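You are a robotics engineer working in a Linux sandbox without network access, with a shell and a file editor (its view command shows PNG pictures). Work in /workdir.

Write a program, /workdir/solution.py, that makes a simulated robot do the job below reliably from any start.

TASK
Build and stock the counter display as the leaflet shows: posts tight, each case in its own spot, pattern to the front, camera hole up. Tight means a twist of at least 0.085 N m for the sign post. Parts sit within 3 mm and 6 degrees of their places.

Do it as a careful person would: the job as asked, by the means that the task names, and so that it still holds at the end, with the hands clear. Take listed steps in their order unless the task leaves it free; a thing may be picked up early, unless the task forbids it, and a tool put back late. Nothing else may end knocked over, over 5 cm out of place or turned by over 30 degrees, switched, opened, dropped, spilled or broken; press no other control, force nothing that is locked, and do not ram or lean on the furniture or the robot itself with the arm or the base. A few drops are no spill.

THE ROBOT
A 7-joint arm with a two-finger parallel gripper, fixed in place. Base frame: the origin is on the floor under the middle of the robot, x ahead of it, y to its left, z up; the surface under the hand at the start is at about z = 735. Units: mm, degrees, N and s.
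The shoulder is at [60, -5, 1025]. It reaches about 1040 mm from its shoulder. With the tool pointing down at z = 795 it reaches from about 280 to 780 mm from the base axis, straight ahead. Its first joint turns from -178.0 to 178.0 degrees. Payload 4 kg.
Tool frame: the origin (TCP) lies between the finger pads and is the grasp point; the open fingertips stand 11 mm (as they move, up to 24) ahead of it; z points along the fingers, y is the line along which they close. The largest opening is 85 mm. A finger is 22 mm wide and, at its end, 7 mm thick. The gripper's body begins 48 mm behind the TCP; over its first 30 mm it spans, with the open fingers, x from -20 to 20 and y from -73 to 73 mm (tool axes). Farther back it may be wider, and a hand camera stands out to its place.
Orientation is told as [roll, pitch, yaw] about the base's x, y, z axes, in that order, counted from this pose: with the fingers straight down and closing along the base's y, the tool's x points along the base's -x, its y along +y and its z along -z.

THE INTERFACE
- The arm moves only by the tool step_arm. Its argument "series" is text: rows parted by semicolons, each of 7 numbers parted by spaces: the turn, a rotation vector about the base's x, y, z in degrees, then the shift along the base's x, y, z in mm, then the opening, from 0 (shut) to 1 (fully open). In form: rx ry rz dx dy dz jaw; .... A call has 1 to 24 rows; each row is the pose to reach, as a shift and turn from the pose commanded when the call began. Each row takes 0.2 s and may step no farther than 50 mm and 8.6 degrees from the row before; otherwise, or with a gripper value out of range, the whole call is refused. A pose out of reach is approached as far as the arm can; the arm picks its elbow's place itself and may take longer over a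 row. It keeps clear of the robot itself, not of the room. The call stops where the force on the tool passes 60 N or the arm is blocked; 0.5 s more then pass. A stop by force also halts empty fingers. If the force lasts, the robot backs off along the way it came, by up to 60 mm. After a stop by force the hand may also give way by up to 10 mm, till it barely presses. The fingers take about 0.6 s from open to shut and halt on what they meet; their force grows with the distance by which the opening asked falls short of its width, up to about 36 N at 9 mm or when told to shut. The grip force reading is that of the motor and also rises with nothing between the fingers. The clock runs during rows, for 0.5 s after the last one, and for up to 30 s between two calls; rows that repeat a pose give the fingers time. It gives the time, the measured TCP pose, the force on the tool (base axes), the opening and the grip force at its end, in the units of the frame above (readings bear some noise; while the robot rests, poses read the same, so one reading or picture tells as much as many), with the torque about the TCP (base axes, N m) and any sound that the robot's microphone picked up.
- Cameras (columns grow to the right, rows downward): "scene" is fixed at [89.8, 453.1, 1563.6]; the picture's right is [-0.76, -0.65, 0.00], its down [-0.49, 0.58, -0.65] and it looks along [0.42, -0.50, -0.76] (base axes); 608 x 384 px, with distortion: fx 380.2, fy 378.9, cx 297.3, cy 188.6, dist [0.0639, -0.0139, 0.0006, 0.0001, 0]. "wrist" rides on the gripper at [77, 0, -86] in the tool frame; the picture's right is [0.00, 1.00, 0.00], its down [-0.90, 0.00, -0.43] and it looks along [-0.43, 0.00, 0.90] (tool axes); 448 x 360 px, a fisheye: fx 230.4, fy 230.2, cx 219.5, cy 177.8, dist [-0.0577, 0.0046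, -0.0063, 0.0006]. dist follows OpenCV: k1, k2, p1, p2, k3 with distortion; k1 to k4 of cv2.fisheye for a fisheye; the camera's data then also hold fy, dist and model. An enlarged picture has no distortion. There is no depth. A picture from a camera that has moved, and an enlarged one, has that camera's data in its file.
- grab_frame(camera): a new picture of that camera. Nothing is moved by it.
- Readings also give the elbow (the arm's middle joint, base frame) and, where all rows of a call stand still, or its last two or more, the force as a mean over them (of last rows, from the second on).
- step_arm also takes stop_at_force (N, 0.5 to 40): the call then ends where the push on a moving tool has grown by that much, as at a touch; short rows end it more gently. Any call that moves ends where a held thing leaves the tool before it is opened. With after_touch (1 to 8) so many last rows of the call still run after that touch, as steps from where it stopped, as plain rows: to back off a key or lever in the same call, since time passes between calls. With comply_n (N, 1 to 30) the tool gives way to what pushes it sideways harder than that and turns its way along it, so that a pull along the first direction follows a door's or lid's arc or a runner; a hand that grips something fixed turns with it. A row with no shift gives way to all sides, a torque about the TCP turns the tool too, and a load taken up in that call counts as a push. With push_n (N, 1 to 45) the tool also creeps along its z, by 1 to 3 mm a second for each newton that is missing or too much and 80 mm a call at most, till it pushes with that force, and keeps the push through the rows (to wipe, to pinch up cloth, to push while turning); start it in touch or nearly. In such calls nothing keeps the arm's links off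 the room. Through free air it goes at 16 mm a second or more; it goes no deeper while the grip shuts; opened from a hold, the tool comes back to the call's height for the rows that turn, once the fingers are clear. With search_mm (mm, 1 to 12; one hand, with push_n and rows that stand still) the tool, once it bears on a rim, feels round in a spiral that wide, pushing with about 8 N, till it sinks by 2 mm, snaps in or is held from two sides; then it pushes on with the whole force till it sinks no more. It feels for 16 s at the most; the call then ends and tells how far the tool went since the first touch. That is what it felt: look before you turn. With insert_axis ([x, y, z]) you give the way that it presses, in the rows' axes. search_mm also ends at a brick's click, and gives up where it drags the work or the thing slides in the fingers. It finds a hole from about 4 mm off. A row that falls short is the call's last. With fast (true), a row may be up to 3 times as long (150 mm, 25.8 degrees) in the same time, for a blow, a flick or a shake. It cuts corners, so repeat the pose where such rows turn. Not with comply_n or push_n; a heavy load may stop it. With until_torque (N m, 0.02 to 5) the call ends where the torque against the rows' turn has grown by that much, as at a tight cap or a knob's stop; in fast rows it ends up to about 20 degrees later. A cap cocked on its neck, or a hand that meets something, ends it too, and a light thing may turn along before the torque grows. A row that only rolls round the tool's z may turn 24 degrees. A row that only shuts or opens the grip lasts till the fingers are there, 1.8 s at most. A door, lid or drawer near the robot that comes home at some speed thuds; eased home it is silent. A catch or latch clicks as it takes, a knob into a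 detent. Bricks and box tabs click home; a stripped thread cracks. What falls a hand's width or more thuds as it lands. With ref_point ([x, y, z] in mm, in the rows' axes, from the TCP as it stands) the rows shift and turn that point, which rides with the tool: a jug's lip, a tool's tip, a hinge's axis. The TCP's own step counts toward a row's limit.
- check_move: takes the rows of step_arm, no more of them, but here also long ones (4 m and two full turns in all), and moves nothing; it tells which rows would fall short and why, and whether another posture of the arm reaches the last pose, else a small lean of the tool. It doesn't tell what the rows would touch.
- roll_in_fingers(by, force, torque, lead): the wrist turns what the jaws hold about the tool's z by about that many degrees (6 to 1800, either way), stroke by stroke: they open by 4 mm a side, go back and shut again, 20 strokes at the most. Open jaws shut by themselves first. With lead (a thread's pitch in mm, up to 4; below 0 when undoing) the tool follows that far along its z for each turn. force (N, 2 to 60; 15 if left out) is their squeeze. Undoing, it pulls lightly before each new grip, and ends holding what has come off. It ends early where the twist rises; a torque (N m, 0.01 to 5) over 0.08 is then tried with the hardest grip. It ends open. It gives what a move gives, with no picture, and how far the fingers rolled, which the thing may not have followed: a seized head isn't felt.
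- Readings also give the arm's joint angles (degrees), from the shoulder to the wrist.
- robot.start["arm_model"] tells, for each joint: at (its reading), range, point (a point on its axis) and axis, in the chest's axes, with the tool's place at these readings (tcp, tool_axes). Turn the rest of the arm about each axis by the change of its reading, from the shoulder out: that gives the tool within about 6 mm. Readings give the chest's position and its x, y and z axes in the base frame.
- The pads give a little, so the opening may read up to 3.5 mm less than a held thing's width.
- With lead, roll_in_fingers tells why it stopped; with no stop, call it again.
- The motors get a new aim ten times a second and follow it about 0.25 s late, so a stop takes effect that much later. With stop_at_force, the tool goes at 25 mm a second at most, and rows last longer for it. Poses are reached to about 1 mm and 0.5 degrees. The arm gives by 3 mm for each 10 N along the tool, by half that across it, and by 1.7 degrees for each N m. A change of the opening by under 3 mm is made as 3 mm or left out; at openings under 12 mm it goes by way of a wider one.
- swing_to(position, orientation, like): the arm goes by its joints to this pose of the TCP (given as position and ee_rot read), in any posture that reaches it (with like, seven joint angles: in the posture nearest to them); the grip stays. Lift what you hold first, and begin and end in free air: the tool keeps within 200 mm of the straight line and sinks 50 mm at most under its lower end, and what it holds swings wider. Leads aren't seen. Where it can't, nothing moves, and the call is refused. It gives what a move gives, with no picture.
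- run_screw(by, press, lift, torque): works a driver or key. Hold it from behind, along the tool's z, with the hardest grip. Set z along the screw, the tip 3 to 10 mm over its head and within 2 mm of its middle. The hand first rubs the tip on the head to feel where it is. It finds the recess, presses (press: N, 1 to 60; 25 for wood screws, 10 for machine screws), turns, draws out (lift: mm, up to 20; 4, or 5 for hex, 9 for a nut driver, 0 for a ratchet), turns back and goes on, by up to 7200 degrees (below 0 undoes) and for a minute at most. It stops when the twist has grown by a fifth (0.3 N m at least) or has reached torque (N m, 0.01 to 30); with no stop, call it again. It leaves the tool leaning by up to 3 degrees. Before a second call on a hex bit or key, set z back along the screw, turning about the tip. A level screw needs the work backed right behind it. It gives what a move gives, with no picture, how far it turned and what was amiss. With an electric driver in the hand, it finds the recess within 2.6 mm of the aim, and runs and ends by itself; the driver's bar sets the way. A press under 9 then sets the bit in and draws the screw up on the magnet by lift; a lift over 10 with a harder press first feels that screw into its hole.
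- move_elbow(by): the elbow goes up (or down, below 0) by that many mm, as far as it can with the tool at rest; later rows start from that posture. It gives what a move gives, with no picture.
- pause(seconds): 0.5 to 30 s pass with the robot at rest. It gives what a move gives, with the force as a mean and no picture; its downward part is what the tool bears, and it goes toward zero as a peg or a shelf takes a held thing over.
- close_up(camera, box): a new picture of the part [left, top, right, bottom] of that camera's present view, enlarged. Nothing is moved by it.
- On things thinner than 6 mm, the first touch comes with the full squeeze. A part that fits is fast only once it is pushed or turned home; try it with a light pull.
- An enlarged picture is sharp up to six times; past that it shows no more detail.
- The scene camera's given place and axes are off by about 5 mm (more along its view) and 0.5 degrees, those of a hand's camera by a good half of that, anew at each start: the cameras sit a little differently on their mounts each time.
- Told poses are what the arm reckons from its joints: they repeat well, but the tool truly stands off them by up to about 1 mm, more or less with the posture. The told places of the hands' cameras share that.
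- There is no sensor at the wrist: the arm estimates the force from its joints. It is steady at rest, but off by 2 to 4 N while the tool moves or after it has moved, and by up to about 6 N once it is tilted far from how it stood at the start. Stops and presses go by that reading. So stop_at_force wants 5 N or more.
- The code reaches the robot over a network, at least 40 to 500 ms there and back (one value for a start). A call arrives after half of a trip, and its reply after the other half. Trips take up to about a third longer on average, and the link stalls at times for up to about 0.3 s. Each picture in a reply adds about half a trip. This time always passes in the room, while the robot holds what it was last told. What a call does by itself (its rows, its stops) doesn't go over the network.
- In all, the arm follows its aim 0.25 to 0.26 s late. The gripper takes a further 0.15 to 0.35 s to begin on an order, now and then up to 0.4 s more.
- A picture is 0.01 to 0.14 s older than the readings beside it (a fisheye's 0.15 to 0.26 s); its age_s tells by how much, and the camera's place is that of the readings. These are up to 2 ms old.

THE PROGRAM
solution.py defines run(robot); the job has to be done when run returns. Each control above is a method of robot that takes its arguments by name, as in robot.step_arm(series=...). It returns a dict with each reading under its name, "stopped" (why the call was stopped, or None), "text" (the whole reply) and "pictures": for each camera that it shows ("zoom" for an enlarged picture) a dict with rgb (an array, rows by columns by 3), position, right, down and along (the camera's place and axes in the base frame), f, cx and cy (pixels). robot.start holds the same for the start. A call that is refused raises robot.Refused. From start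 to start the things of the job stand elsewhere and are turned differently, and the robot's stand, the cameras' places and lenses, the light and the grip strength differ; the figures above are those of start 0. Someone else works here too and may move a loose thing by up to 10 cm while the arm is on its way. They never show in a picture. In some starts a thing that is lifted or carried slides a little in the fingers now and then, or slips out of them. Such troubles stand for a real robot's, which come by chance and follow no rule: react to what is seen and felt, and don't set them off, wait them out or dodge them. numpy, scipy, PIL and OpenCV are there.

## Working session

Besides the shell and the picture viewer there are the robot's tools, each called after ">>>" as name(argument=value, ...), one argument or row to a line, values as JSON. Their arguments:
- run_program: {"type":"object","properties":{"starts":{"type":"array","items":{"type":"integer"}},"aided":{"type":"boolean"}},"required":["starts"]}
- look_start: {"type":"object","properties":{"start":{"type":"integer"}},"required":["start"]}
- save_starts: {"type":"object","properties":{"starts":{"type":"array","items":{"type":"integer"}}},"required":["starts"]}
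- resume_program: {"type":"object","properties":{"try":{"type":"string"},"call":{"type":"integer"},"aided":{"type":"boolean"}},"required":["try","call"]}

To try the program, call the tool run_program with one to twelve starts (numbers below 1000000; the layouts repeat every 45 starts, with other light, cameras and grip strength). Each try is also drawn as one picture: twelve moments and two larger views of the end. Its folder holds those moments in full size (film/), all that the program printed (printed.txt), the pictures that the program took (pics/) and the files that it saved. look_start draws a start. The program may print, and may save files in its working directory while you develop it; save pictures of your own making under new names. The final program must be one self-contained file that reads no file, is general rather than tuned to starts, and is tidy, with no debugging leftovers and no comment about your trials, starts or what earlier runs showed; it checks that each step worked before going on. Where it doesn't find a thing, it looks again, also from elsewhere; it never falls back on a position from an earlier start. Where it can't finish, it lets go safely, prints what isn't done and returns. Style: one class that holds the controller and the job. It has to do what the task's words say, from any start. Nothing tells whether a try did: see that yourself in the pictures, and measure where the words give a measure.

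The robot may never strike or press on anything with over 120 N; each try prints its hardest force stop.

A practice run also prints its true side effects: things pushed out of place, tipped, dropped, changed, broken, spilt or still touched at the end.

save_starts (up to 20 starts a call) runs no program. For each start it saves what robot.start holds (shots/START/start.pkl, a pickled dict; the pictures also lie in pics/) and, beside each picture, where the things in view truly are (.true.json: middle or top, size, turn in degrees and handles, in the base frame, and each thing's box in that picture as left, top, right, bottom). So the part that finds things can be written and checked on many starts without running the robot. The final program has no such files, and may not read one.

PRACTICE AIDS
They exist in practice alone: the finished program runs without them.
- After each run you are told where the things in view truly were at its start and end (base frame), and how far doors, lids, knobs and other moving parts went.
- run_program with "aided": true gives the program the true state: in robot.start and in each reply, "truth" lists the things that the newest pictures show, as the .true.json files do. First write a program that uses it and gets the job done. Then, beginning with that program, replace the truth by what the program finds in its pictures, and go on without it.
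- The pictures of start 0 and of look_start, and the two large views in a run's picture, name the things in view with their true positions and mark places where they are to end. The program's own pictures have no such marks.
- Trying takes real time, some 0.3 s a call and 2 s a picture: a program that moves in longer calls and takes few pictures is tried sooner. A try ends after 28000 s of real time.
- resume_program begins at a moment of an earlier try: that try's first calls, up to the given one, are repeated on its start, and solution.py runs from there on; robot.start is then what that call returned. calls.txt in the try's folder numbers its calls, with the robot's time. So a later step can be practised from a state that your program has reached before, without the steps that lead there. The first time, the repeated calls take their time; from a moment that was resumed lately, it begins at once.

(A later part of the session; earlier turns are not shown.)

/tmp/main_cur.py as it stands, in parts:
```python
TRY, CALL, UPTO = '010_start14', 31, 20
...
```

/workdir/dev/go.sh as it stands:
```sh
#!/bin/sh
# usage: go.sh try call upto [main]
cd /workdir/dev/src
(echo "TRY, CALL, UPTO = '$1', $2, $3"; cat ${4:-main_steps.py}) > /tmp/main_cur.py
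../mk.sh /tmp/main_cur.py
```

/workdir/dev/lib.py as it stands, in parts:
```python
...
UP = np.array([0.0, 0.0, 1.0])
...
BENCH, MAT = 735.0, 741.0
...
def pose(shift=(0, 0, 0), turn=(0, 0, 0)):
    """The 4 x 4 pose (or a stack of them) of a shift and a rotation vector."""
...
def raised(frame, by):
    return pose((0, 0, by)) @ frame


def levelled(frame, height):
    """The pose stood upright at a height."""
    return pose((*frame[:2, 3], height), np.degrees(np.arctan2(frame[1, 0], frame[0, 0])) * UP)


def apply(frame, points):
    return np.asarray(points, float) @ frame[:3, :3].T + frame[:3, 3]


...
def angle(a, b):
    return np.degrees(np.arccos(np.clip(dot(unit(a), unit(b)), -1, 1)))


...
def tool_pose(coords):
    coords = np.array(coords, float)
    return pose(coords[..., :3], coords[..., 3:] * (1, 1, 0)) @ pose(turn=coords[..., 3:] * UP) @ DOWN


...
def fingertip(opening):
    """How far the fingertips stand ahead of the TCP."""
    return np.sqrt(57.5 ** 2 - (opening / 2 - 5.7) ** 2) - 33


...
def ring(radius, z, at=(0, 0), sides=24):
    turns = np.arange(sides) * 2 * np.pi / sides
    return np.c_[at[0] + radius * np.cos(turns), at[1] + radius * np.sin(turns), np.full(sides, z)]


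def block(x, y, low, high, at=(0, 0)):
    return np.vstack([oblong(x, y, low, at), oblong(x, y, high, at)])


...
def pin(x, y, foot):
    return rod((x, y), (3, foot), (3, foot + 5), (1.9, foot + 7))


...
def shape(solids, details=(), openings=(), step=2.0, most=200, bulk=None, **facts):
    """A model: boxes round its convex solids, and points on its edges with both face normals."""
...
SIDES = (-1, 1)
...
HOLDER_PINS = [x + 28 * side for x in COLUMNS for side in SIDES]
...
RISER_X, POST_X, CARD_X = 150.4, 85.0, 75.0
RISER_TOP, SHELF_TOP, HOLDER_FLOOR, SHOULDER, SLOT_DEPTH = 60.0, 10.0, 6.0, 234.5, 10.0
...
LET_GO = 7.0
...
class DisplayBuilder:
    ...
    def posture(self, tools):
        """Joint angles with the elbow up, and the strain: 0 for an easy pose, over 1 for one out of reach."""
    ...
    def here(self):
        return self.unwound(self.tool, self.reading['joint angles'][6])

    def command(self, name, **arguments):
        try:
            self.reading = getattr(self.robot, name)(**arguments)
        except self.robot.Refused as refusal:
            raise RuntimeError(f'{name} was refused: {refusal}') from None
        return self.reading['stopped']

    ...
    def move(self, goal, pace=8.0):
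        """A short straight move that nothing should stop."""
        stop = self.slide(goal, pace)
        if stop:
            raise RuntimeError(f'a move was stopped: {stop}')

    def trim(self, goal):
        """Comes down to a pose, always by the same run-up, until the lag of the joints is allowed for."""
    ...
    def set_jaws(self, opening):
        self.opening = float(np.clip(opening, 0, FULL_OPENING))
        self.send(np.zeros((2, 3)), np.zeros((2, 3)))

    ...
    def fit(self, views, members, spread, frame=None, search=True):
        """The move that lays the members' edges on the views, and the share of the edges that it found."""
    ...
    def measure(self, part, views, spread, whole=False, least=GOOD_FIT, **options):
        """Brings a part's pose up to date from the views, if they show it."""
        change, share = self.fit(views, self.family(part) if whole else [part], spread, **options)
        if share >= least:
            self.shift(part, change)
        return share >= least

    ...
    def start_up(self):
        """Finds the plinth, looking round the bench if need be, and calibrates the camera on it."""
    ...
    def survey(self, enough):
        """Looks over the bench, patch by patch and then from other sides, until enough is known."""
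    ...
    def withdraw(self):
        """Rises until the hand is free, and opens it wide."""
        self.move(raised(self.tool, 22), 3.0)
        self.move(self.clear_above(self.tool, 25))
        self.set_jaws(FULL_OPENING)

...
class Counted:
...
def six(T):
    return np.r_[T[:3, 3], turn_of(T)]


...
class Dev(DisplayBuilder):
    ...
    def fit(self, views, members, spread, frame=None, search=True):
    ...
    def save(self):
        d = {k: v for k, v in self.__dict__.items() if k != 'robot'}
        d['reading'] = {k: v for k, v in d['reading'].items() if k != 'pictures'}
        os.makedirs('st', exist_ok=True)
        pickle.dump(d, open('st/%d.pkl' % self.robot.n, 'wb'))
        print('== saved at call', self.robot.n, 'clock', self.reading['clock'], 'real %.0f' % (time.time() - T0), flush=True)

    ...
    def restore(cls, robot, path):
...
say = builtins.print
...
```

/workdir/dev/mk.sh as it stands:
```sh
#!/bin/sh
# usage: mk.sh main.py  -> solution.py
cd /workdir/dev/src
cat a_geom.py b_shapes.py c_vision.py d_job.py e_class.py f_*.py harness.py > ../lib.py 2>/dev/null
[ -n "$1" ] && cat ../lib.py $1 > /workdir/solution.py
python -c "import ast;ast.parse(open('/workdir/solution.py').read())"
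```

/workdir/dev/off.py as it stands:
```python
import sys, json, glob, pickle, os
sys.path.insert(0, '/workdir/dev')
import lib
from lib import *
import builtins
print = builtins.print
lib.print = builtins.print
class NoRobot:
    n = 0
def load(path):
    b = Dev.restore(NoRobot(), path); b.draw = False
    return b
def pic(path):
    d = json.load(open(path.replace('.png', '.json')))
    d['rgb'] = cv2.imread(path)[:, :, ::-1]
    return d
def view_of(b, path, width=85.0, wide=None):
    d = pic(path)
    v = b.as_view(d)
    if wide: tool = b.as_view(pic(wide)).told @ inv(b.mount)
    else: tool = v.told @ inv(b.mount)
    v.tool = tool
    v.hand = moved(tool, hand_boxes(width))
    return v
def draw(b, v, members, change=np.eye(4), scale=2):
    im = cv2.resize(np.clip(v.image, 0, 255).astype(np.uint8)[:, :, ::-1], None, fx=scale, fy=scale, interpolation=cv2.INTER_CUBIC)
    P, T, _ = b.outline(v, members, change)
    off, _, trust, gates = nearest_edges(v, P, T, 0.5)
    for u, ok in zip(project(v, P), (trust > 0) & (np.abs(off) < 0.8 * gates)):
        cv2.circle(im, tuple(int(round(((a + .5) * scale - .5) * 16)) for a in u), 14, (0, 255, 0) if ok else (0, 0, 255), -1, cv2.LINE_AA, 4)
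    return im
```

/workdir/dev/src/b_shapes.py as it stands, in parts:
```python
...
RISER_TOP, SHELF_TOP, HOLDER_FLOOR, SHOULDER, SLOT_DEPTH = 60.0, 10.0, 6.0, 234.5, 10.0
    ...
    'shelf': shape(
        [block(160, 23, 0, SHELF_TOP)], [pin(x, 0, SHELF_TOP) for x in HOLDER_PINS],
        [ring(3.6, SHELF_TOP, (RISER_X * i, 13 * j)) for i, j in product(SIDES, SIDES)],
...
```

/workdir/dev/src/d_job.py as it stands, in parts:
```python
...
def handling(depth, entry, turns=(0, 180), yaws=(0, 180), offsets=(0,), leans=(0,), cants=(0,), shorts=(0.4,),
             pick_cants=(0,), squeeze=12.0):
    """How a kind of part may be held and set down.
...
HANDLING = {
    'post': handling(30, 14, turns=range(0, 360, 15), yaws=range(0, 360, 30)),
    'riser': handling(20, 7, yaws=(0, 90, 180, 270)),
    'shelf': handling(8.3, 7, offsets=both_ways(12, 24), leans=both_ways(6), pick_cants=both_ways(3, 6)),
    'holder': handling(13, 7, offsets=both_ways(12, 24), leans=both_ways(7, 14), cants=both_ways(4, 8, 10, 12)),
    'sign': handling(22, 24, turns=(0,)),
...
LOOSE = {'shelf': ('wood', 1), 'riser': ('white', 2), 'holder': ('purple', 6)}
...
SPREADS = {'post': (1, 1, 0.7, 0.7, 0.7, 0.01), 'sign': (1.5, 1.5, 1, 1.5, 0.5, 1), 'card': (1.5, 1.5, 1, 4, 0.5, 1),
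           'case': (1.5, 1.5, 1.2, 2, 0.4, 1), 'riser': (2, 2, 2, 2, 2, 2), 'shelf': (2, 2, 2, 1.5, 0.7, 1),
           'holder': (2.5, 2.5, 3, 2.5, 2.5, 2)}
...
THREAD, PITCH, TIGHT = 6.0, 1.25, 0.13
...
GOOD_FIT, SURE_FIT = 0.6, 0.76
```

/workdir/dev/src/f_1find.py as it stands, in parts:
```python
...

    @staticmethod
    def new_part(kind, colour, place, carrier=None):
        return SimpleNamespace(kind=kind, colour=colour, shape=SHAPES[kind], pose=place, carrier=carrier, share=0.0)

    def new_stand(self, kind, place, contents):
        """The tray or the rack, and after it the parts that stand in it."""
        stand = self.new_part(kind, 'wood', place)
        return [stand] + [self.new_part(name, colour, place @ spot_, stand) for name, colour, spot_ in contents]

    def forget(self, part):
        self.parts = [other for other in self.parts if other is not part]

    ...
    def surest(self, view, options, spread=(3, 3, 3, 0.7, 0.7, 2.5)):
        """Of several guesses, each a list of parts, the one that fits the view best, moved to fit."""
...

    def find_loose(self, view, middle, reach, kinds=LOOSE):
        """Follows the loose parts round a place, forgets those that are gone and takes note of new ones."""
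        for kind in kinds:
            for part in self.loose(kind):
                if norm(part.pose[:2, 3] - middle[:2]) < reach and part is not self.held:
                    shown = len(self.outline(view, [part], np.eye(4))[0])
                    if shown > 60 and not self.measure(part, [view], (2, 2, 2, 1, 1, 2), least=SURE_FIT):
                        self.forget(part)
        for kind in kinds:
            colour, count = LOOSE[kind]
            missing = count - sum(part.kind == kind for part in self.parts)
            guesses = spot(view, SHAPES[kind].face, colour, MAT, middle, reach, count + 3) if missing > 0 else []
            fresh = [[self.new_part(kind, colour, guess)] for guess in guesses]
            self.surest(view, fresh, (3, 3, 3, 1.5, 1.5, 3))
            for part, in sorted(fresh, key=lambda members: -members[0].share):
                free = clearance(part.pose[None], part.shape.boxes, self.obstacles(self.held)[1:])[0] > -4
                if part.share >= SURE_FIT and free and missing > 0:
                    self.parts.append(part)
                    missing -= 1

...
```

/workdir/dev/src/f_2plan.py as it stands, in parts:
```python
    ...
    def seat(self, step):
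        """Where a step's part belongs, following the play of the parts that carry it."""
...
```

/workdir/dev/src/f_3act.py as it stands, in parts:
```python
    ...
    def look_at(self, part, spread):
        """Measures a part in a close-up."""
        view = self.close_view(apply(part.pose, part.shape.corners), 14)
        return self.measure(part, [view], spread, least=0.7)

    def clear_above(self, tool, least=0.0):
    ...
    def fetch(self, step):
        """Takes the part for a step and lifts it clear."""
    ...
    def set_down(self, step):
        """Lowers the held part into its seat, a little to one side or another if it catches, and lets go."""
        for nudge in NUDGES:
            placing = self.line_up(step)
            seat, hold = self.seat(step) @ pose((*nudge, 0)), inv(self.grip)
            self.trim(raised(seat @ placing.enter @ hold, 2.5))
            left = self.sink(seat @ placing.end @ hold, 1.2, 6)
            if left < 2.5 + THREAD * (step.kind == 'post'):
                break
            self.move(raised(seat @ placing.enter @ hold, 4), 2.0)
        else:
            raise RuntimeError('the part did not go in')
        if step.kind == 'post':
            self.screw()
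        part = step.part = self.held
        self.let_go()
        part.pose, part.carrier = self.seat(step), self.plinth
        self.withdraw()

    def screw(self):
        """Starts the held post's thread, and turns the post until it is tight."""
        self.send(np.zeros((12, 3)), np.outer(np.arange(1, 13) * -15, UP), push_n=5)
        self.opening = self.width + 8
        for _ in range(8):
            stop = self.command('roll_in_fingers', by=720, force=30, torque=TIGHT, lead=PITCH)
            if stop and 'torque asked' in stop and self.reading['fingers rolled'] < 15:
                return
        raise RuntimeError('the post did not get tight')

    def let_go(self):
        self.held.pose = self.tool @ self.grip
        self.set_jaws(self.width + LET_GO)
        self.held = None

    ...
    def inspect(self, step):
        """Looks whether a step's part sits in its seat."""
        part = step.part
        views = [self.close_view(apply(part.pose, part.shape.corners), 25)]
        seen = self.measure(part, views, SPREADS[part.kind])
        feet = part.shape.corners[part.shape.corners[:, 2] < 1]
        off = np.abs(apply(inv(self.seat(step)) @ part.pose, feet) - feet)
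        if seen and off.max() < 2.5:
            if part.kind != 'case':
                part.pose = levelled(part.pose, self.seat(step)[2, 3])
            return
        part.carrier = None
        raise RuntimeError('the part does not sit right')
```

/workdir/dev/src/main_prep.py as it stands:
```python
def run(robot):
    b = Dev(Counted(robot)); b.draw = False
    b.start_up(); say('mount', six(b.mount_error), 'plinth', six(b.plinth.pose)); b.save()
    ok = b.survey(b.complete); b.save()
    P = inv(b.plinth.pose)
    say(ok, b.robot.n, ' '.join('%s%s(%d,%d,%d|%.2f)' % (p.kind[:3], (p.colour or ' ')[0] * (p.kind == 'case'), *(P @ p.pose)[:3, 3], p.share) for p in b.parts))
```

View /workdir/tmp/a.png

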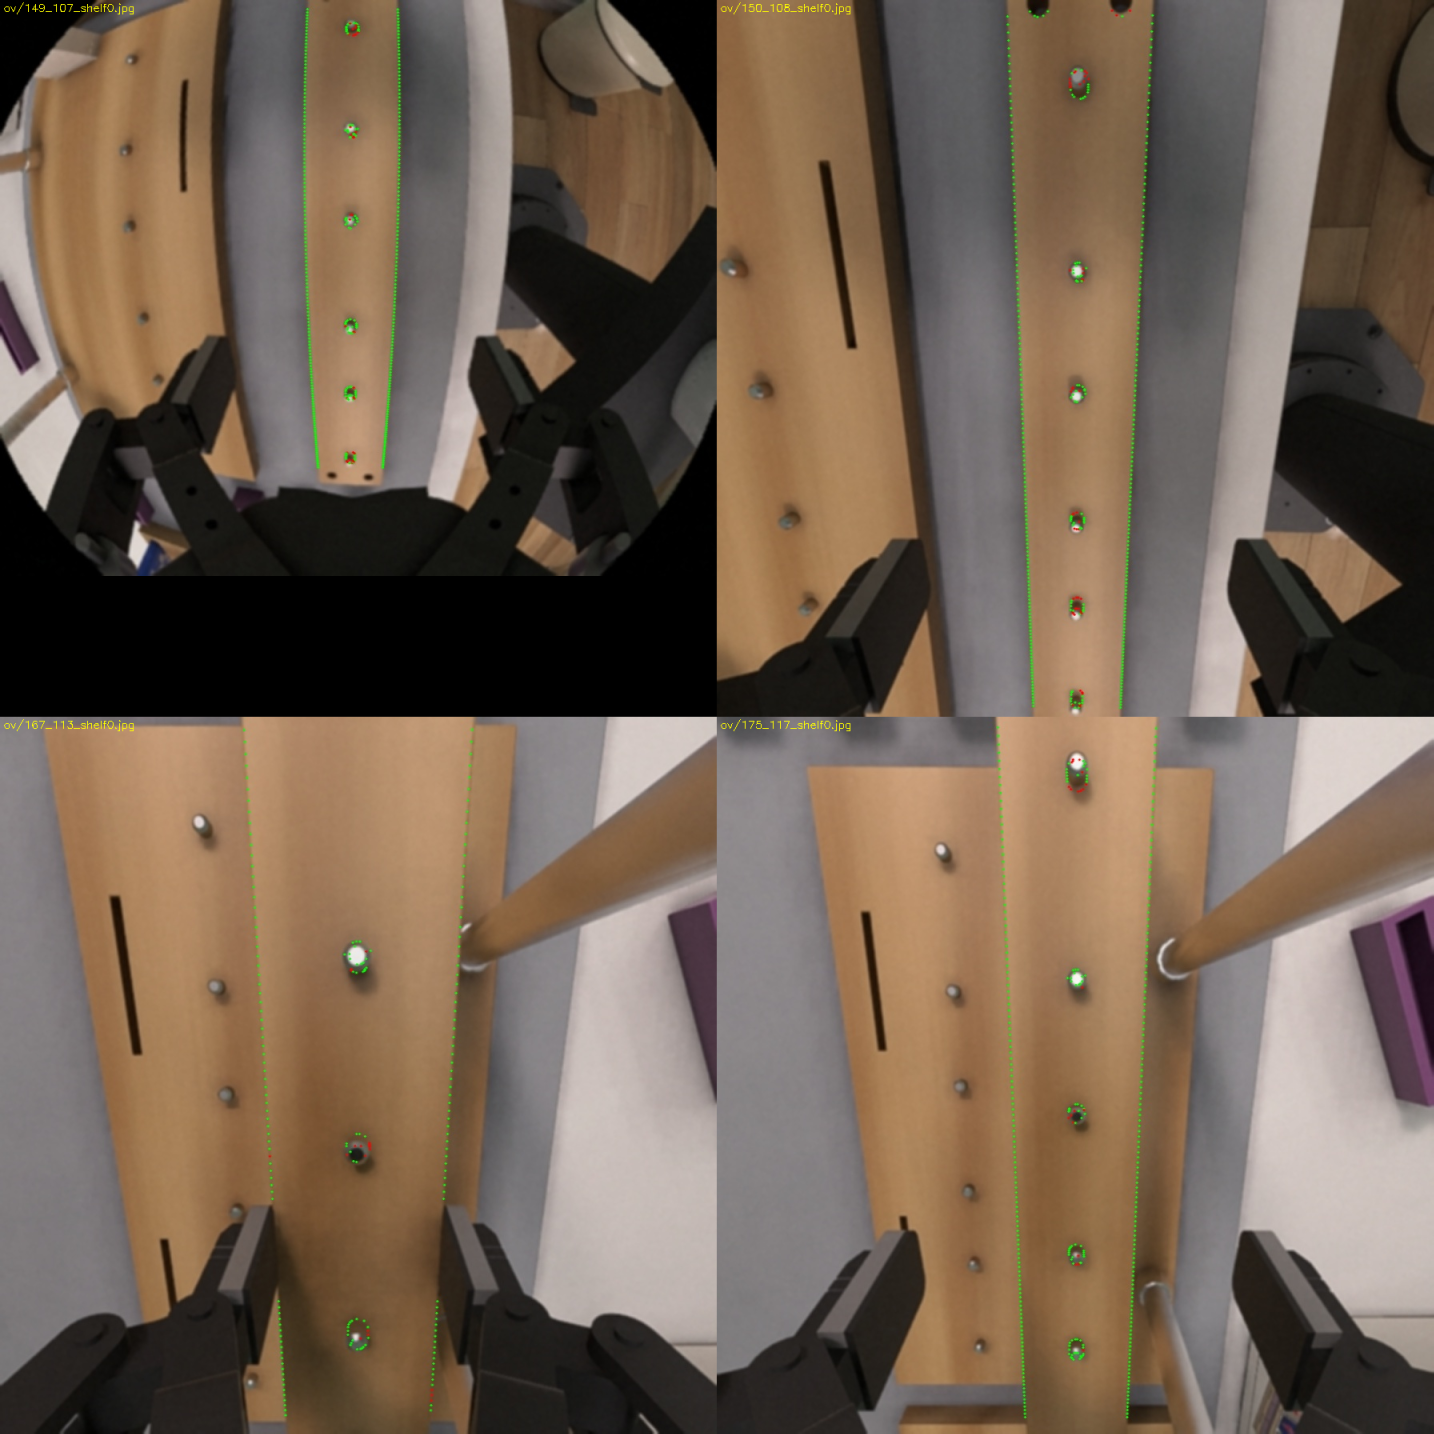

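```bash
cd /workdir/dev; ls ../runs/021_start14/pics | grep png | tail -12 | tr '\n' ' '; cat > p6.py <<'EOF'
from off import *
lib.print = lambda *a, **k: None
b = load('/workdir/runs/021_start14/st/147.pkl')
shelf = [p for p in b.parts if p.kind=='shelf'][0]
print(six(shelf.pose))
fs = sorted(glob.glob('/workdir/runs/021_start14/pics/*.png'))[-7:]
w, z = view_of(b, fs[0]), view_of(b, fs[1], 85, fs[0])
def mk(half, pins=True, sides=True, ph=0):
    s = shape([block(160, half, 0, SHELF_TOP)], [pin(x, 0, SHELF_TOP+ph) for x in HOLDER_PINS], [ring(3.6, SHELF_TOP, (RISER_X * i, 13 * j)) for i, j in product(SIDES, SIDES)], face=(160, half, SHELF_TOP))
    side = np.abs(np.abs(s.edges[:,0,1])-half) < 1e-3
    if not pins: s.edges = s.edges[side]
    if not sides: s.edges = s.edges[~side]
    return s
for name, vs in (('wide', [w]), ('zoom', [z])):
  for args in ((23,True,False),(23,False,True),(23,),(22.75,),(22.5,),(22.25,)):
    shelf.pose = pose((369,171,740), 135*UP); shelf.shape = mk(*args)
    ch, sh = b.fit(vs, [shelf], (2,2,3,.01,.01,1))
    print(name, args, '%.2f'%sh, six(pose(turn=-135*UP) @ inv(pose((370,170,741))) @ ch @ shelf.pose))
EOF
python p6.py
```

```text
155_wrist.png 156_zoom.png 170_zoom.png 171_wrist.png 180_zoom.png 182_wrist.png 183_zoom.png 197_zoom.png 198_wrist.png 200_zoom.png 201_wrist.png 209_zoom.png [368.63 170.91 741.09  -2.77  -4.06 135.14]
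wide (23, True, False) 0.86 [ 1.37  0.29 -1.47 -0.   -0.   -0.12]
wide (23, False, True) 1.00 [ 1.41  0.07 -3.44  0.    0.   -0.06]
wide (23,) 0.95 [ 2.03  0.1  -3.14  0.    0.   -0.06]
wide (22.75,) 0.97 [ 1.37  0.2  -1.49  0.    0.   -0.06]
wide (22.5,) 0.95 [ 0.6   0.32  0.08 -0.    0.   -0.07]
wide (22.25,) 0.91 [-0.77  0.45  2.12 -0.    0.   -0.06]
zoom (23, True, False) 0.88 [ 1.58  0.71 -1.19  0.   -0.   -0.04]
zoom (23, False, True) 1.00 [ 1.41  0.61 -3.37  0.    0.   -0.01]
zoom (23,) 0.92 [ 2.42  0.62 -3.21  0.    0.   -0.02]
zoom (22.75,) 0.97 [ 1.56  0.74 -1.3   0.    0.   -0.01]
zoom (22.5,) 0.92 [ 1.3   0.83  0.11 -0.    0.   -0.03]
zoom (22.25,) 0.87 [ 0.87  0.97  2.38  0.    0.   -0.02]
```

```bash
cd /workdir/dev/src; python - <<'EOF'
s=open('b_shapes.py').read()
s=s.replace("[block(160, 23, 0, SHELF_TOP)]","[block(160, 22.75, 0, SHELF_TOP)]")
open('b_shapes.py','w').write(s)
s=open('d_job.py').read()
s=s.replace("'shelf': (2, 2, 2, 1.5, 0.7, 1)","'shelf': (2, 2, 1.5, 0.3, 0.5, 1)")
s=s.replace("'post': handling(30, 14,","'post': handling(36, 14,")
open('d_job.py','w').write(s)
s=open('f_1find.py').read()
s=s.replace("""    def find_loose(self""",'''    @staticmethod
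    def settle(part):
        """Stands a loose part level on the mat or the bench, if it is nearly so."""
        height = part.pose[2, 3]
        level = MAT if height > (MAT + BENCH) / 2 else BENCH
        if angle(part.pose[:3, 2], UP) < 3 and abs(height - level) < 4:
            part.pose = levelled(part.pose, np.clip(height, level - 1.2, level + 1.2))

    def find_loose(self''')
s=s.replace("""                    if shown > 60 and not self.measure(part, [view], (2, 2, 2, 1, 1, 2), least=SURE_FIT):
                        self.forget(part)
""","""                    if shown > 60 and not self.measure(part, [view], SPREADS[kind], least=SURE_FIT):
                        self.forget(part)
                    self.settle(part)
""")
s=s.replace("""            self.surest(view, fresh, (3, 3, 3, 1.5, 1.5, 3))
""","""            self.surest(view, fresh, SPREADS[kind] + np.array((1, 1, 0, 0, 0, 1)))
""")
s=s.replace("""                    self.parts.append(part)
                    missing -= 1""","""                    self.settle(part)
                    self.parts.append(part)
                    missing -= 1""")
open('f_1find.py','w').write(s)
s=open('f_3act.py').read()
s=s.replace("""        return self.measure(part, [view], spread, least=0.7)
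""","""        seen = self.measure(part, [view], spread, least=0.7)
        if part.kind in LOOSE:
            self.settle(part)
        return seen
""")
i=s.index('    def screw'); j=s.index('    def let_go')
s=s[:i]+'''    def screw(self):
        """Lines the hand up with the post that it has put on a stud, and turns the post until it is tight."""
        axis = self.tool @ self.grip @ pose(-self.grip[2, 3] * 0 * UP)
        middle = apply(axis, (SHOULDER - HANDLING['post'].depth + fingertip(self.width)) * UP)
        self.let_go()
        self.trim(tool_pose((*middle, 0, 0, self.here()[5])))
        for _ in range(8):
            stop = self.command('roll_in_fingers', by=720, force=30, torque=TIGHT, lead=PITCH)
            if stop and 'torque asked' in stop and self.reading['fingers rolled'] < 15:
                return
        raise RuntimeError('the post did not get tight')

'''.replace(" @ pose(-self.grip[2, 3] * 0 * UP)","")+s[j:]
s=s.replace("""        if step.kind == 'post':
            self.screw()
        part = step.part = self.held
        self.let_go()
""","""        part = step.part = self.held
        self.let_go()
        if step.kind == 'post':
            self.screw(part)
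""")
s=s.replace('''    def screw(self):
        """Lines the hand up with the post that it has put on a stud, and turns the post until it is tight."""
        axis = self.tool @ self.grip
        middle = apply(axis, (SHOULDER - HANDLING['post'].depth + fingertip(self.width)) * UP)
        self.let_go()
''','''    def screw(self, post):
        """Lines the hand up with a post that stands on its stud, and turns the post until it is tight."""
        middle = apply(post.pose, (SHOULDER - HANDLING['post'].depth + fingertip(self.width)) * UP)
''')
s=s.replace("""        off = np.abs(apply(inv(self.seat(step)) @ part.pose, feet) - feet)
        if seen and off.max() < 2.5:
""","""        off = apply(inv(self.seat(step)) @ part.pose, feet) - feet
        if seen and np.abs(off[:, :2]).max() < 2.7 and off[:, 2].max() < 3.3:
""")
open('f_3act.py','w').write(s)
s=open('f_2plan.py').read()
s=s.replace("""        if step.kind == 'post':
            costs += 0.1 * np.abs(self.posture(tools)[0][:, 6] - 140)
""","""        if step.kind == 'post':
            costs += 0.1 * np.abs(self.posture(tools)[0][:, 6] - 40)
""")
open('f_2plan.py','w').write(s)
EOF
cat > main_steps.py <<'EOF'
def run(robot):
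    b = Dev.restore(Counted(robot, CALL), '/workdir/runs/%s/st/%d.pkl' % (TRY, CALL)); b.draw = True
    for k, step in enumerate(b.steps):
        if step.part is not None and step.part.carrier is not None: continue
        if k >= UPTO: break
        print('=== step', k, step.kind, step.colour)
        try:
            if b.held is None: b.fetch(step)
            b.set_down(step)
            b.inspect(step)
        except Exception as e:
            say('step', k, step.kind, 'failed at call', b.robot.n, repr(e)); print(traceback.format_exc()); b.save(); return
        b.save(); say('step', k, 'ok', b.robot.n, end='; ')
EOF
cat > ../lg.sh <<'EOF'
#!/bin/sh
# usage: lg.sh run [grep -v pattern]
sed 's/np.float64//; s/; the commanded pose.*got//; s/the force on the tool changed by as much as was asked/FORCE/; s/  */ /g; s/ j (array.*//' /workdir/runs/$1*/log.txt | cut -c1-190 | grep -v "^ File\|^ [a-z~^]*[.(=]\|^ *~\|^Traceback\|saved at\|^$" | grep -v "${2:-XXXX}"
EOF
chmod +x ../lg.sh; ../go.sh 021_start14 147 20
```

```text
(no output)
```

>>> resume_program(
  try="021_start14",
  call=147,
)

```text
start 14: the program ran to its end; ended at 606 s after 26 calls; force stops 0; side effects: none; picture: runs/022_start14/film.png
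truly, at the start (base frame, mm): display plinth middle [480.0, 279.0, 756.0], turned -45.0 degrees; white riser middle [583.0, -59.0, 774.0], turned 154.0 degrees; white riser middle [524.0, -36.0, 774.0], turned 110.0 degrees; display shelf middle [370.0, 170.0, 749.0], turned -45.0 degrees; header sign middle [738.0, 35.0, 782.0], turned 45.0 degrees; yellow price card middle [604.0, 63.0, 770.0], turned -45.0 degrees; red offer card middle [639.0, 99.0, 770.0], turned -45.0 degrees; purple case holder middle [197.0, 334.0, 754.0], turned 131.0 degrees; teal wave phone case middle [200.0, 529.0, 822.0], turned -45.0 degrees; purple case holder middle [226.0, 365.0, 754.0], turned -45.0 degrees; orange dotted phone case middle [94.0, 423.0, 822.0], turned -45.0 degrees; purple case holder middle [261.0, 400.0, 754.0], turned -45.0 degrees; yellow star phone case middle [235.0, 564.0, 822.0], turned -45.0 degrees; purple case holder middle [297.0, 435.0, 754.0], turned -45.0 degrees; white heart phone case middle [129.0, 459.0, 822.0], turned -45.0 degrees; purple case holder middle [574.0, 463.0, 748.0], turned 161.0 degrees
truly, at the end (base frame, mm): display plinth middle [482.0, 280.0, 756.0], turned -44.0 degrees; white riser middle [584.0, -63.0, 774.0], turned 125.0 degrees; white riser middle [362.0, 436.0, 750.0], turned 121.0 degrees; display shelf middle [502.0, 300.0, 767.0], turned 136.0 degrees; header sign middle [738.0, 35.0, 782.0], turned 45.0 degrees; yellow price card middle [604.0, 63.0, 770.0], turned -45.0 degrees; red offer card middle [639.0, 99.0, 770.0], turned -45.0 degrees; purple case holder middle [197.0, 334.0, 754.0], turned 131.0 degrees; teal wave phone case middle [200.0, 529.0, 822.0], turned -45.0 degrees; purple case holder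 middle [226.0, 365.0, 754.0], turned -45.0 degrees; orange dotted phone case middle [94.0, 423.0, 822.0], turned -45.0 degrees; purple case holder middle [261.0, 400.0, 754.0], turned -45.0 degrees; yellow star phone case middle [235.0, 564.0, 822.0], turned -45.0 degrees; purple case holder middle [297.0, 435.0, 754.0], turned -45.0 degrees; white heart phone case middle [129.0, 459.0, 822.0], turned -45.0 degrees; purple case holder middle [574.0, 463.0, 748.0], turned 161.0 degrees
step 4 shelf failed at call 173 RuntimeError('the part does not sit right')
```

```bash
cd /workdir/dev/src; cat > f_4job.py <<'EOF'
    # ------------------------------------------------------------ the whole job

    def recover(self):
        """Gets the hand free after a step has gone wrong."""
        if self.held is not None and self.reading['grip_width'] < self.width - 4.5:
            self.forget(self.held)
            self.held = None
        if self.held is None:
            self.set_jaws(self.reading['grip_width'] + LET_GO)
            self.withdraw()
        else:
            self.move(raised(self.tool, 15), 3.0)

    def install(self, step):
        """Does one step of the leaflet, starting over where it goes wrong. Tells whether it is done."""
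        for _ in range(3):
            try:
                if self.held is None:
                    self.fetch(step)
                self.set_down(step)
                self.inspect(step)
                return True
            except RuntimeError as trouble:
                print(f'{step.kind}: {trouble}')
                with suppress(RuntimeError):
                    self.recover()
        return False

EOF
cat > main_all.py <<'EOF'
def run(robot):
    b = Dev(Counted(robot)); b.draw = False
    b.start_up(); print('mount', six(b.mount_error), 'plinth', six(b.plinth.pose))
    ok = b.survey(b.complete); b.save(); b.draw = True
    P = inv(b.plinth.pose)
    print(ok, b.robot.n, ' '.join('%s%s(%d,%d,%d|%.2f)' % (p.kind[:3], (p.colour or ' ')[0] * (p.kind == 'case'), *(P @ p.pose)[:3, 3], p.share) for p in b.parts))
    bad = []
    for k, step in enumerate(b.steps):
        print('=== step', k, step.kind, step.colour)
        if any(on.part is None for on in step.on): bad.append(k); continue
        try:
            if not b.install(step): bad.append(k)
        except Exception as e:
            say('step', k, step.kind, 'crashed at call', b.robot.n, repr(e)); print(traceback.format_exc()); b.save(); return
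        b.save()
        if b.held is not None: say('still holding at step', k); break
    say('not done:', bad)
EOF
../mk.sh main_all.py
```

```text
(no output)
```

>>> run_program(
  starts=[14,1],
)

```text
start 14: the program ran to its end; ended at 1501 s after 638 calls; force stops 0; side effects: none; picture: runs/023_start14/film.png
truly, at the start (base frame, mm): display plinth middle [480.0, 279.0, 756.0], turned -45.0 degrees; white riser middle [583.0, -59.0, 774.0], turned 154.0 degrees; white riser middle [524.0, -36.0, 774.0], turned 110.0 degrees; display shelf middle [370.0, 170.0, 749.0], turned -45.0 degrees; header sign middle [738.0, 35.0, 782.0], turned 45.0 degrees; yellow price card middle [604.0, 63.0, 770.0], turned -45.0 degrees; red offer card middle [639.0, 99.0, 770.0], turned -45.0 degrees; purple case holder middle [197.0, 334.0, 754.0], turned 131.0 degrees; teal wave phone case middle [200.0, 529.0, 822.0], turned -45.0 degrees; purple case holder middle [226.0, 365.0, 754.0], turned -45.0 degrees; orange dotted phone case middle [94.0, 423.0, 822.0], turned -45.0 degrees; purple case holder middle [261.0, 400.0, 754.0], turned -45.0 degrees; yellow star phone case middle [235.0, 564.0, 822.0], turned -45.0 degrees; purple case holder middle [297.0, 435.0, 754.0], turned -45.0 degrees; white heart phone case middle [129.0, 459.0, 822.0], turned -45.0 degrees; purple case holder middle [574.0, 463.0, 748.0], turned 161.0 degrees
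truly, at the end (base frame, mm): display plinth middle [480.0, 280.0, 756.0], turned -45.0 degrees; white riser middle [606.0, 194.0, 792.0], turned -44.0 degrees; white riser middle [393.0, 406.0, 792.0], turned -45.0 degrees; display shelf middle [500.0, 301.0, 827.0], turned 135.0 degrees; header sign middle [529.0, 331.0, 1019.0], turned 135.0 degrees; yellow price card middle [379.0, 285.0, 772.0], turned -45.0 degrees; red offer card middle [485.0, 179.0, 772.0], turned -45.0 degrees; purple case holder middle [459.0, 259.0, 772.0], turned -45.0 degrees; teal wave phone case middle [426.0, 369.0, 912.0], turned -45.0 degrees; purple case holder middle [530.0, 188.0, 772.0], turned 135.0 degrees; orange dotted phone case middle [497.0, 298.0, 912.0], turned -44.0 degrees; purple case holder middle [389.0, 329.0, 772.0], turned -45.0 degrees; yellow star phone case middle [569.0, 229.0, 912.0], turned -45.0 degrees; purple case holder middle [571.0, 231.0, 842.0], turned -45.0 degrees; white heart phone case middle [385.0, 326.0, 842.0], turned -45.0 degrees; purple case holder middle [429.0, 372.0, 842.0], turned 135.0 degrees
not done: []

start 1: the program ran to its end; ended at 1651 s after 690 calls; force stops 0; side effects: show green is still touched; picture: runs/023_start1/film.png
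truly, at the start (base frame, mm): display plinth middle [371.0, 379.0, 756.0], turned -45.0 degrees; white riser middle [510.0, 52.0, 774.0], turned -52.0 degrees; white riser middle [397.0, 69.0, 774.0], turned 0.0 degrees; display shelf middle [260.0, 270.0, 749.0], turned -45.0 degrees; header sign middle [627.0, 133.0, 782.0], turned 45.0 degrees; yellow price card middle [493.0, 162.0, 770.0], turned -45.0 degrees; red offer card middle [529.0, 197.0, 770.0], turned -45.0 degrees; purple case holder middle [90.0, 425.0, 754.0], turned 125.0 degrees; teal wave phone case middle [92.0, 630.0, 822.0], turned -45.0 degrees; purple case holder middle [117.0, 465.0, 754.0], turned -45.0 degrees; orange dotted phone case middle [-15.0, 525.0, 822.0], turned -45.0 degrees; purple case holder middle [153.0, 501.0, 754.0], turned -45.0 degrees; yellow star phone case middle [128.0, 665.0, 822.0], turned -45.0 degrees; purple case holder middle [188.0, 536.0, 754.0], turned -45.0 degrees; white heart phone case middle [21.0, 560.0, 822.0], turned -45.0 degrees; purple case holder middle [224.0, 571.0, 754.0], turned -45.0 degrees
truly, at the end (base frame, mm): display plinth middle [371.0, 379.0, 756.0], turned -45.0 degrees; white riser middle [496.0, 292.0, 792.0], turned -46.0 degrees; white riser middle [286.0, 506.0, 792.0], turned 134.0 degrees; display shelf middle [391.0, 399.0, 827.0], turned 135.0 degrees; header sign middle [422.0, 428.0, 1019.0], turned 135.0 degrees; yellow price card middle [493.0, 162.0, 770.0], turned -45.0 degrees; red offer card middle [529.0, 197.0, 770.0], turned -45.0 degrees; purple case holder middle [321.0, 471.0, 842.0], turned -46.0 degrees; teal wave phone case middle [317.0, 468.0, 912.0], turned -46.0 degrees; purple case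 holder middle [461.0, 328.0, 842.0], turned -45.0 degrees; orange dotted phone case middle [388.0, 396.0, 912.0], turned -45.0 degrees; purple case holder middle [349.0, 358.0, 772.0], turned 135.0 degrees; yellow star phone case middle [459.0, 326.0, 912.0], turned -45.0 degrees; purple case holder middle [293.0, 440.0, 771.0], turned 135.0 degrees; white heart phone case middle [251.0, 402.0, 772.0], turned -45.0 degrees; purple case holder middle [432.0, 298.0, 771.0], turned -46.0 degrees
still holding at step 17
not done: [15, 17]
```

View /workdir/runs/023_start14/film.png

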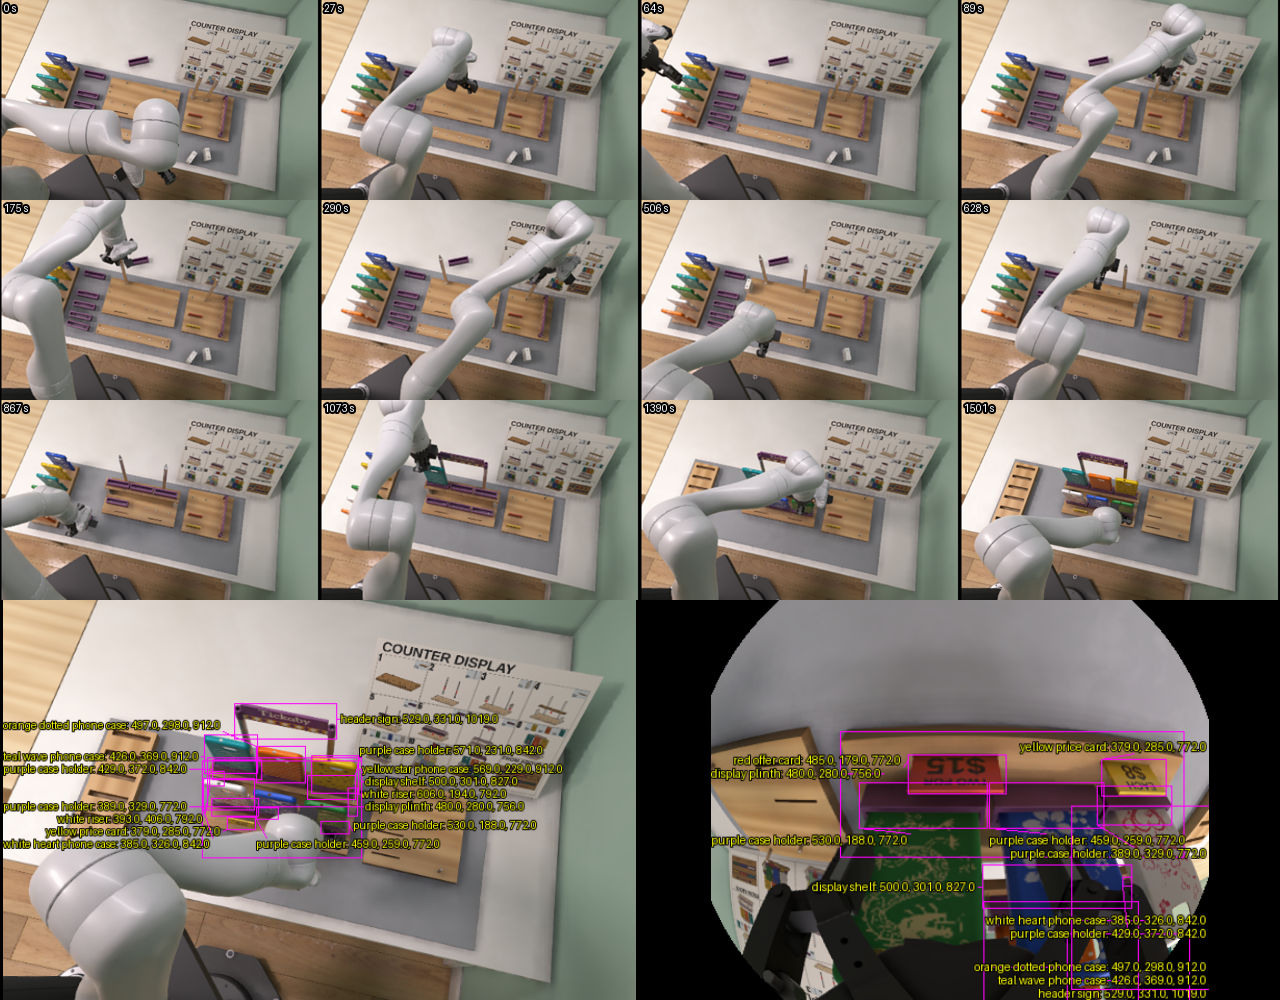

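```bash
cd /workdir/dev; ./lg.sh 023_start14 "fit#\|taken\|lined" | cut -c1-150 | sed -n 2,200p; tail -1 ../runs/023_start14/log.txt
```

```text
True 31 pli(0,0,0|0.88) tra(294,11,0|0.83) pos(214,71,0|0.83) pos(274,71,0|0.83) sig(354,11,0|0.83) car(239,-63,-10|0.83) car(239,-13,-10|0.83) ris(31
=== step 0 post None
 take post None hold [ 0. 0. 222.99 0. -0. -150. ] cost 4.3 tool [680.58 177.25 980.44 0.02 0.25 165.13]
 sank, left 0.4 F [1.4, 0.2, -0.8]
 [53] step_arm stopped: stopped in row 15: FORCE [468.3, 391.3, 987.6] [2.2, -0.9, -0.5]
 sank, left 5.6 F [2.2, -0.9, -0.5]
 let go at [-86.21 72.57 6.01 0.28 0. 104.98] F [2.2, -0.9, -0.5]
 [60] roll_in_fingers stopped: the twist at the wrist rose to the torque asked for [469.0, 391.4, 981.0] [0.6, 0.7, -0.1]
 [61] roll_in_fingers stopped: the twist at the wrist rose to the torque asked for [469.0, 391.2, 981.0] [1.1, 0.6, -1.3]
 inspected post [-0.94 0.19 -0. 0.01 -0.01 0. ] on plinth [-85.94 71.19 -0. 0.01 -0.01 0. ]
=== step 1 post None
 take post None hold [ 0. 0. 222.99 0. -0. 150. ] cost 339.0 tool [722.26 135.42 980.38 0.06 0.07 104.93]
 sank, left 0.4 F [1.2, -0.6, 1.0]
 [85] step_arm stopped: stopped in row 14: FORCE [589.3, 271.8, 987.8] [3.7, -1.2, -0.1]
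 sank, left 5.1 F [3.7, -1.2, -0.1]
 let go at [ 86.7 72.17 5.55 -0.06 -0.16 134.85] F [3.7, -1.2, -0.1]
 [90] roll_in_fingers stopped: the twist at the wrist rose to the torque asked for [589.9, 272.5, 982.3] [1.1, -0.6, -1.3]
 [91] roll_in_fingers stopped: the twist at the wrist rose to the torque asked for [589.9, 272.3, 982.4] [0.6, -0.9, -0.9]
 inspected post [ 0.5 -0.08 0. -0. -0.01 0. ] on plinth [85.5 70.92 0. -0. -0.01 0. ]
=== step 2 riser white
 take riser white hold [ 0. 0. 61.84 0. -0. 90. ] cost 0.3 tool [522.72 -33.43 801.64 0. -0. 110.48]
 sank, left 0.6 F [0.4, 0.2, 0.1]
 sank, left 0.1 F [1.8, 0.2, -0.9]
 let go at [-149.82 28.01 0.54 0.16 0.05 -90.15] F [1.8, 0.2, -0.9]
 inspected riser [ 0.41 -0.41 0. -0.01 -0. -0.27] on plinth [-149.99 28.41 0. -0. -0. 89.73]
=== step 3 riser white
 take riser white hold [ 0. 0. 64.41 0. -0. 180. ] cost 0.3 tool [ 581.81 -57.53 804.23 0. -0. -116.28]
 sank, left -0.0 F [0.6, 0.0, 0.3]
 sank, left -0.2 F [0.9, 0.3, -0.4]
 let go at [150.25 28.35 0.17 -0.07 0.12 -89.83] F [0.9, 0.3, -0.4]
 inspected riser [ 0.05 0.24 -0. -0.01 -0.01 0.41] on plinth [150.16 28.05 -0. -0. -0.01 90.41]
=== step 4 shelf wood
 take shelf wood hold [ 2.28 0. 24.57 0. 6. 0. ] cost 1.5 tool [366.57 172.54 764.37 -4.24 -4.24 134.98]
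 sank, left -0.1 F [0.9, -0.9, 0.8]
 [171] step_arm stopped: stopped in row 7: FORCE [500.6, 299.0, 848.4] [1.1, 0.0, 0.0]
 sank, left 5.8 F [1.1, 0.0, 0.0]
 sank, left 0.2 F [1.2, -0.4, -0.5]
 let go at [ 0.23 28.47 60.59 0.13 -0.11 -0.28] F [1.2, -0.4, -0.5]
 inspected shelf [-0.44 -0.53 -0. 0.01 -0.02 -0.16] on plinth [-0.36 27.75 60. 0.01 -0.02 -0.22]
=== step 5 holder purple
 take holder purple hold [ 26.95 -0. 38.34 0. 7. 180. ] cost 2.6 tool [545.04 473.32 774.06 -2.28 -6.62 -19.03]
 sank, left 0.1 F [1.5, -0.2, -0.4]
 sank, left 0.9 F [0.8, -0.7, 1.3]
 let go at [-100.31 28.62 71.24 0.31 -0.16 179.94] F [0.8, -0.7, 1.3]
 inspected holder [-1.21 0.22 -0. 0.01 -0.01 0.2 ] on plinth [-101.6 28.52 70. 0.01 -0.01 -0.05]
=== step 6 holder purple
 take holder purple hold [ 2.95 0. 38.34 0. 7. 0. ] cost 1.7 tool [361.69 509.09 774.54 -4.95 -4.95 134.98]
 sank, left 0.3 F [1.1, -0.2, 0.7]
 sank, left 0.6 F [1.3, 0.2, 1.1]
 let go at [ 0.35 28.74 71.06 -0.1 0.35 -0.29] F [1.3, 0.2, 1.1]
 inspected holder [ 0.17 0.98 -0. -0. -0. 0.02] on plinth [ 0.18 28.9 70. -0. -0. -0.18]
=== step 7 holder purple
 take holder purple hold [-26.95 0. 38.34 0. -7. 0. ] cost 9.6 tool [312.38 416.35 778.14 4.93 4.96 135.17]
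 sank, left -0.1 F [1.2, -0.4, 0.3]
 sank, left 1.4 F [1.3, -0.4, 1.7]
 let go at [ 100.15 27.95 71.68 0.33 -0.27 -179.84] F [1.3, -0.4, 1.7]
 inspected holder [-0.98 0.19 0. -0.01 0.01 0.38] on plinth [99.09 27.88 70. -0.01 0.01 0.23]
=== step 8 holder purple
 take holder purple hold [ 0. 0. 37.18 0. -0. 0. ] cost 36.6 tool [258.57 399.97 776.98 0. -0. 135.23]
 sank, left 0.2 F [1.7, 0.4, -0.1]
 sank, left 1.4 F [0.8, -1.2, 4.3]
 let go at [-99.9 -29.73 4.22 -0.29 -18.85 178.9 ] F [0.8, -1.2, 4.3]
 inspected holder [-0. -0.37 -0. 0.01 -0.01 -0.36] on plinth [-100.4 -30.37 -0. 0.01 -0.01 -0.36]
=== step 9 holder purple
 take holder purple hold [-24. 0. 37.18 0. -0. 0. ] cost 60.5 tool [211.01 315.61 777.45 0. -0. 131.55]
 sank, left 0.1 F [1.3, -0.6, 0.2]
 sank, left 1.1 F [1.2, -0.9, 2.3]
 let go at [ 0.58 -29.44 4.04 11.74 -0.31 -0.19] F [1.2, -0.9, 2.3]
 inspected holder [-0.07 -0.15 -0. 0. -0.01 0.31] on plinth [ -0.07 -30.15 -0. 0. -0.01 0.31]
=== step 10 holder purple
 take holder purple hold [ 0. 0. 37.18 0. -0. 0. ] cost 31.8 tool [223.31 364.38 777.4 0. -0. 135.27]
 sank, left -0.2 F [1.0, -0.4, 1.3]
 sank, left 0.7 F [1.2, -0.2, 0.2]
 let go at [100.37 -29.84 3.57 11.86 0.07 0.08] F [1.2, -0.2, 0.2]
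 inspected holder [-0.12 -0.68 0. 0. 0.01 -0.16] on plinth [100.28 -30.68 0. 0. 0.01 -0.16]
=== step 11 sign purple
 take sign purple hold [ 0. 0. 52.41 0. -0. 0. ] cost 0.2 tool [ 736.53 36.44 808.64 0.31 -0.12 -135.05]
 sank, left -0.0 F [1.4, -1.1, 0.0]
 [375] step_arm stopped: stopped in row 9: FORCE [526.6, 332.1, 1074.2] [1.1, -0.8, -0.2]
 sank, left 21.6 F [1.1, -0.8, -0.2]
 sank, left 0.2 F [3.1, -1.4, -0.2]
 let go at [ 0.78 71.59 235.06 0.11 0.16 -0.04] F [3.1, -1.4, -0.2]
 inspected sign [ 1.17 0.71 -0. -0.01 -0. -0.07] on plinth [ 0.92 71.75 234.5 -0.01 -0. -0.15]
=== step 12 case teal
 take case teal hold [-20. 0. 159.5 0. -0. 0. ] cost 1.4 tool [181.92 542.18 907.21 1.16 -0.73 -44.97]
 sank, left -0.2 F [1.5, -1.0, 0.0]
 sank, left 2.8 F [0.8, -1.6, 4.9]
 [420] step_arm stopped: stopped in row 19: FORCE [410.9, 386.2, 997.3] [-0.5, -0.7, 0.8]
 sank, left 2.7 F [-0.5, -0.7, 0.8]
 sank, left 2.2 F [0.4, -0.8, 3.8]
 let go at [-100.45 29.04 79.22 0.24 0.02 -0.64] F [0.4, -0.8, 3.8]
 inspected case [ 1.35 0.67 1.74 2.77 0.38 -0.12] on plinth [-99.57 29.27 77.74 2.77 0.37 -0.48]
=== step 13 case orange
 take case orange hold [ 0. 0. 159.5 0. -0. 0. ] cost 12.6 tool [ 90.7 421. 905.71 1.39 -0.57 -45.04]
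 sank, left -0.1 F [1.0, -0.8, 0.8]
 sank, left 0.8 F [2.4, -0.7, 1.2]
 let go at [ 0.3 29.05 82.34 5.14 -0.04 0.05] F [2.4, -0.7, 1.2]
 inspected case [-0.12 0.96 -0.02 3.67 0.14 0.16] on plinth [-0.09 29.95 75.98 3.67 0.14 0.14]
=== step 14 case yellow
 take case yellow hold [ 20. -0. 159.5 0. -0. 180. ] cost 1.5 tool [245.65 547.66 907.33 1.35 -0.77 134.94]
 sank, left -0.0 F [1.1, -0.9, -0.8]
 [485] step_arm stopped: stopped in row 6: FORCE [585.1, 218.5, 1015.4] [1.5, -0.7, 1.0]
 sank, left 19.5 F [1.5, -0.7, 1.0]
 sank, left 1.6 F [1.1, -2.1, 3.1]
 let go at [99.6 28.26 78.74 0.36 0.34 -0.24] F [1.1, -2.1, 3.1]
 inspected case [ 0.07 -1.14 0.53 0.97 -0.07 1.08] on plinth [99.64 27.46 76.53 0.97 -0.08 0.93]
=== step 15 case white
 take case white hold [ 0. 0. 159.5 0. -0. 180. ] cost 10.9 tool [125.6 456.13 906.25 0.92 -1.08 135.05]
 sank, left 0.2 F [0.6, -0.6, -0.2]
 sank, left 1.4 F [0.8, -1.9, 2.5]
 let go at [-99.64 -30.16 12.83 4.69 0.28 -0.47] F [0.8, -1.9, 2.5]
 inspected case [ 0.77 0.81 0.17 3.46 -0.08 0.39] on plinth [-99.15 -29.82 6.17 3.46 -0.09 0.04]
=== step 16 case blue
 take case blue hold [ 0. 0. 159.5 0. -0. 180. ] cost 12.7 tool [267.58 597.07 908.22 1.14 -0.78 134.83]
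 sank, left -0.1 F [0.5, -0.2, 0.1]
 [546] step_arm stopped: stopped in row 6: FORCE [449.1, 248.7, 945.5] [0.6, 0.2, 0.0]
 sank, left 15.3 F [0.6, 0.2, 0.0]
 sank, left 0.8 F [0.8, -0.3, 2.1]
 let go at [ -0.04 -30.21 12.34 5.05 0.13 -0.28] F [0.8, -0.3, 2.1]
 inspected case [ 0.19 0.45 0.51 3.38 -0.06 -0.03] on plinth [ 0.11 -30.45 6.51 3.38 -0.06 -0.04]
=== step 17 case green
 take case green hold [ 0. 0. 159.5 0. -0. 180. ] cost 6.5 tool [160.5 491.81 906.5 0.95 -1.09 135. ]
 sank, left -0.2 F [2.2, 0.0, -1.3]
 [579] step_arm stopped: stopped in row 20: FORCE [518.8, 179.0, 926.6] [1.4, 0.4, -0.7]
 sank, left 1.3 F [1.4, 0.4, -0.7]
 let go at [100.36 -30.82 8.8 5. -0. -0.22] F [1.4, 0.4, -0.7]
 inspected case [ 0.82 0.64 0.53 3.45 -0.07 0.1 ] on plinth [101.08 -30.25 6.53 3.45 -0.08 -0.14]
=== step 18 card yellow
 take card yellow hold [-0. -7.16 51.84 22. -0. 90. ] cost 5.3 tool [596.99 60.72 797.56 15.4 -15.39 44.86]
 sank, left -0.2 F [2.6, -0.5, -0.3]
 sank, left -0.3 F [2.1, -0.9, -0.4]
 let go at [-74.97 -67.98 -8.79 -0.24 -0.23 0.07] F [2.1, -0.9, -0.4]
 inspected card [-0.35 -0.35 0. 0. 0.01 0.23] on plinth [-75.35 -68.35 -10. 0. 0.01 0.23]
=== step 19 card red
 take card red hold [-0. -7.16 51.84 22. -0. 90. ] cost 5.3 tool [632.76 96.44 797.2 15.35 -15.23 44.91]
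 sank, left -0.7 F [2.1, -0.7, -0.3]
 sank, left 0.2 F [2.0, -0.8, 0.0]
 let go at [ 74.77 -67.73 -8.31 0.2 0.17 0.23] F [2.0, -0.8, 0.0]
 inspected card [-0.13 -0.01 -0. 0. -0. 0.05] on plinth [ 74.87 -68.01 -10. 0. -0. 0.05]
== saved at call 638 clock 1501.1 real 544
```

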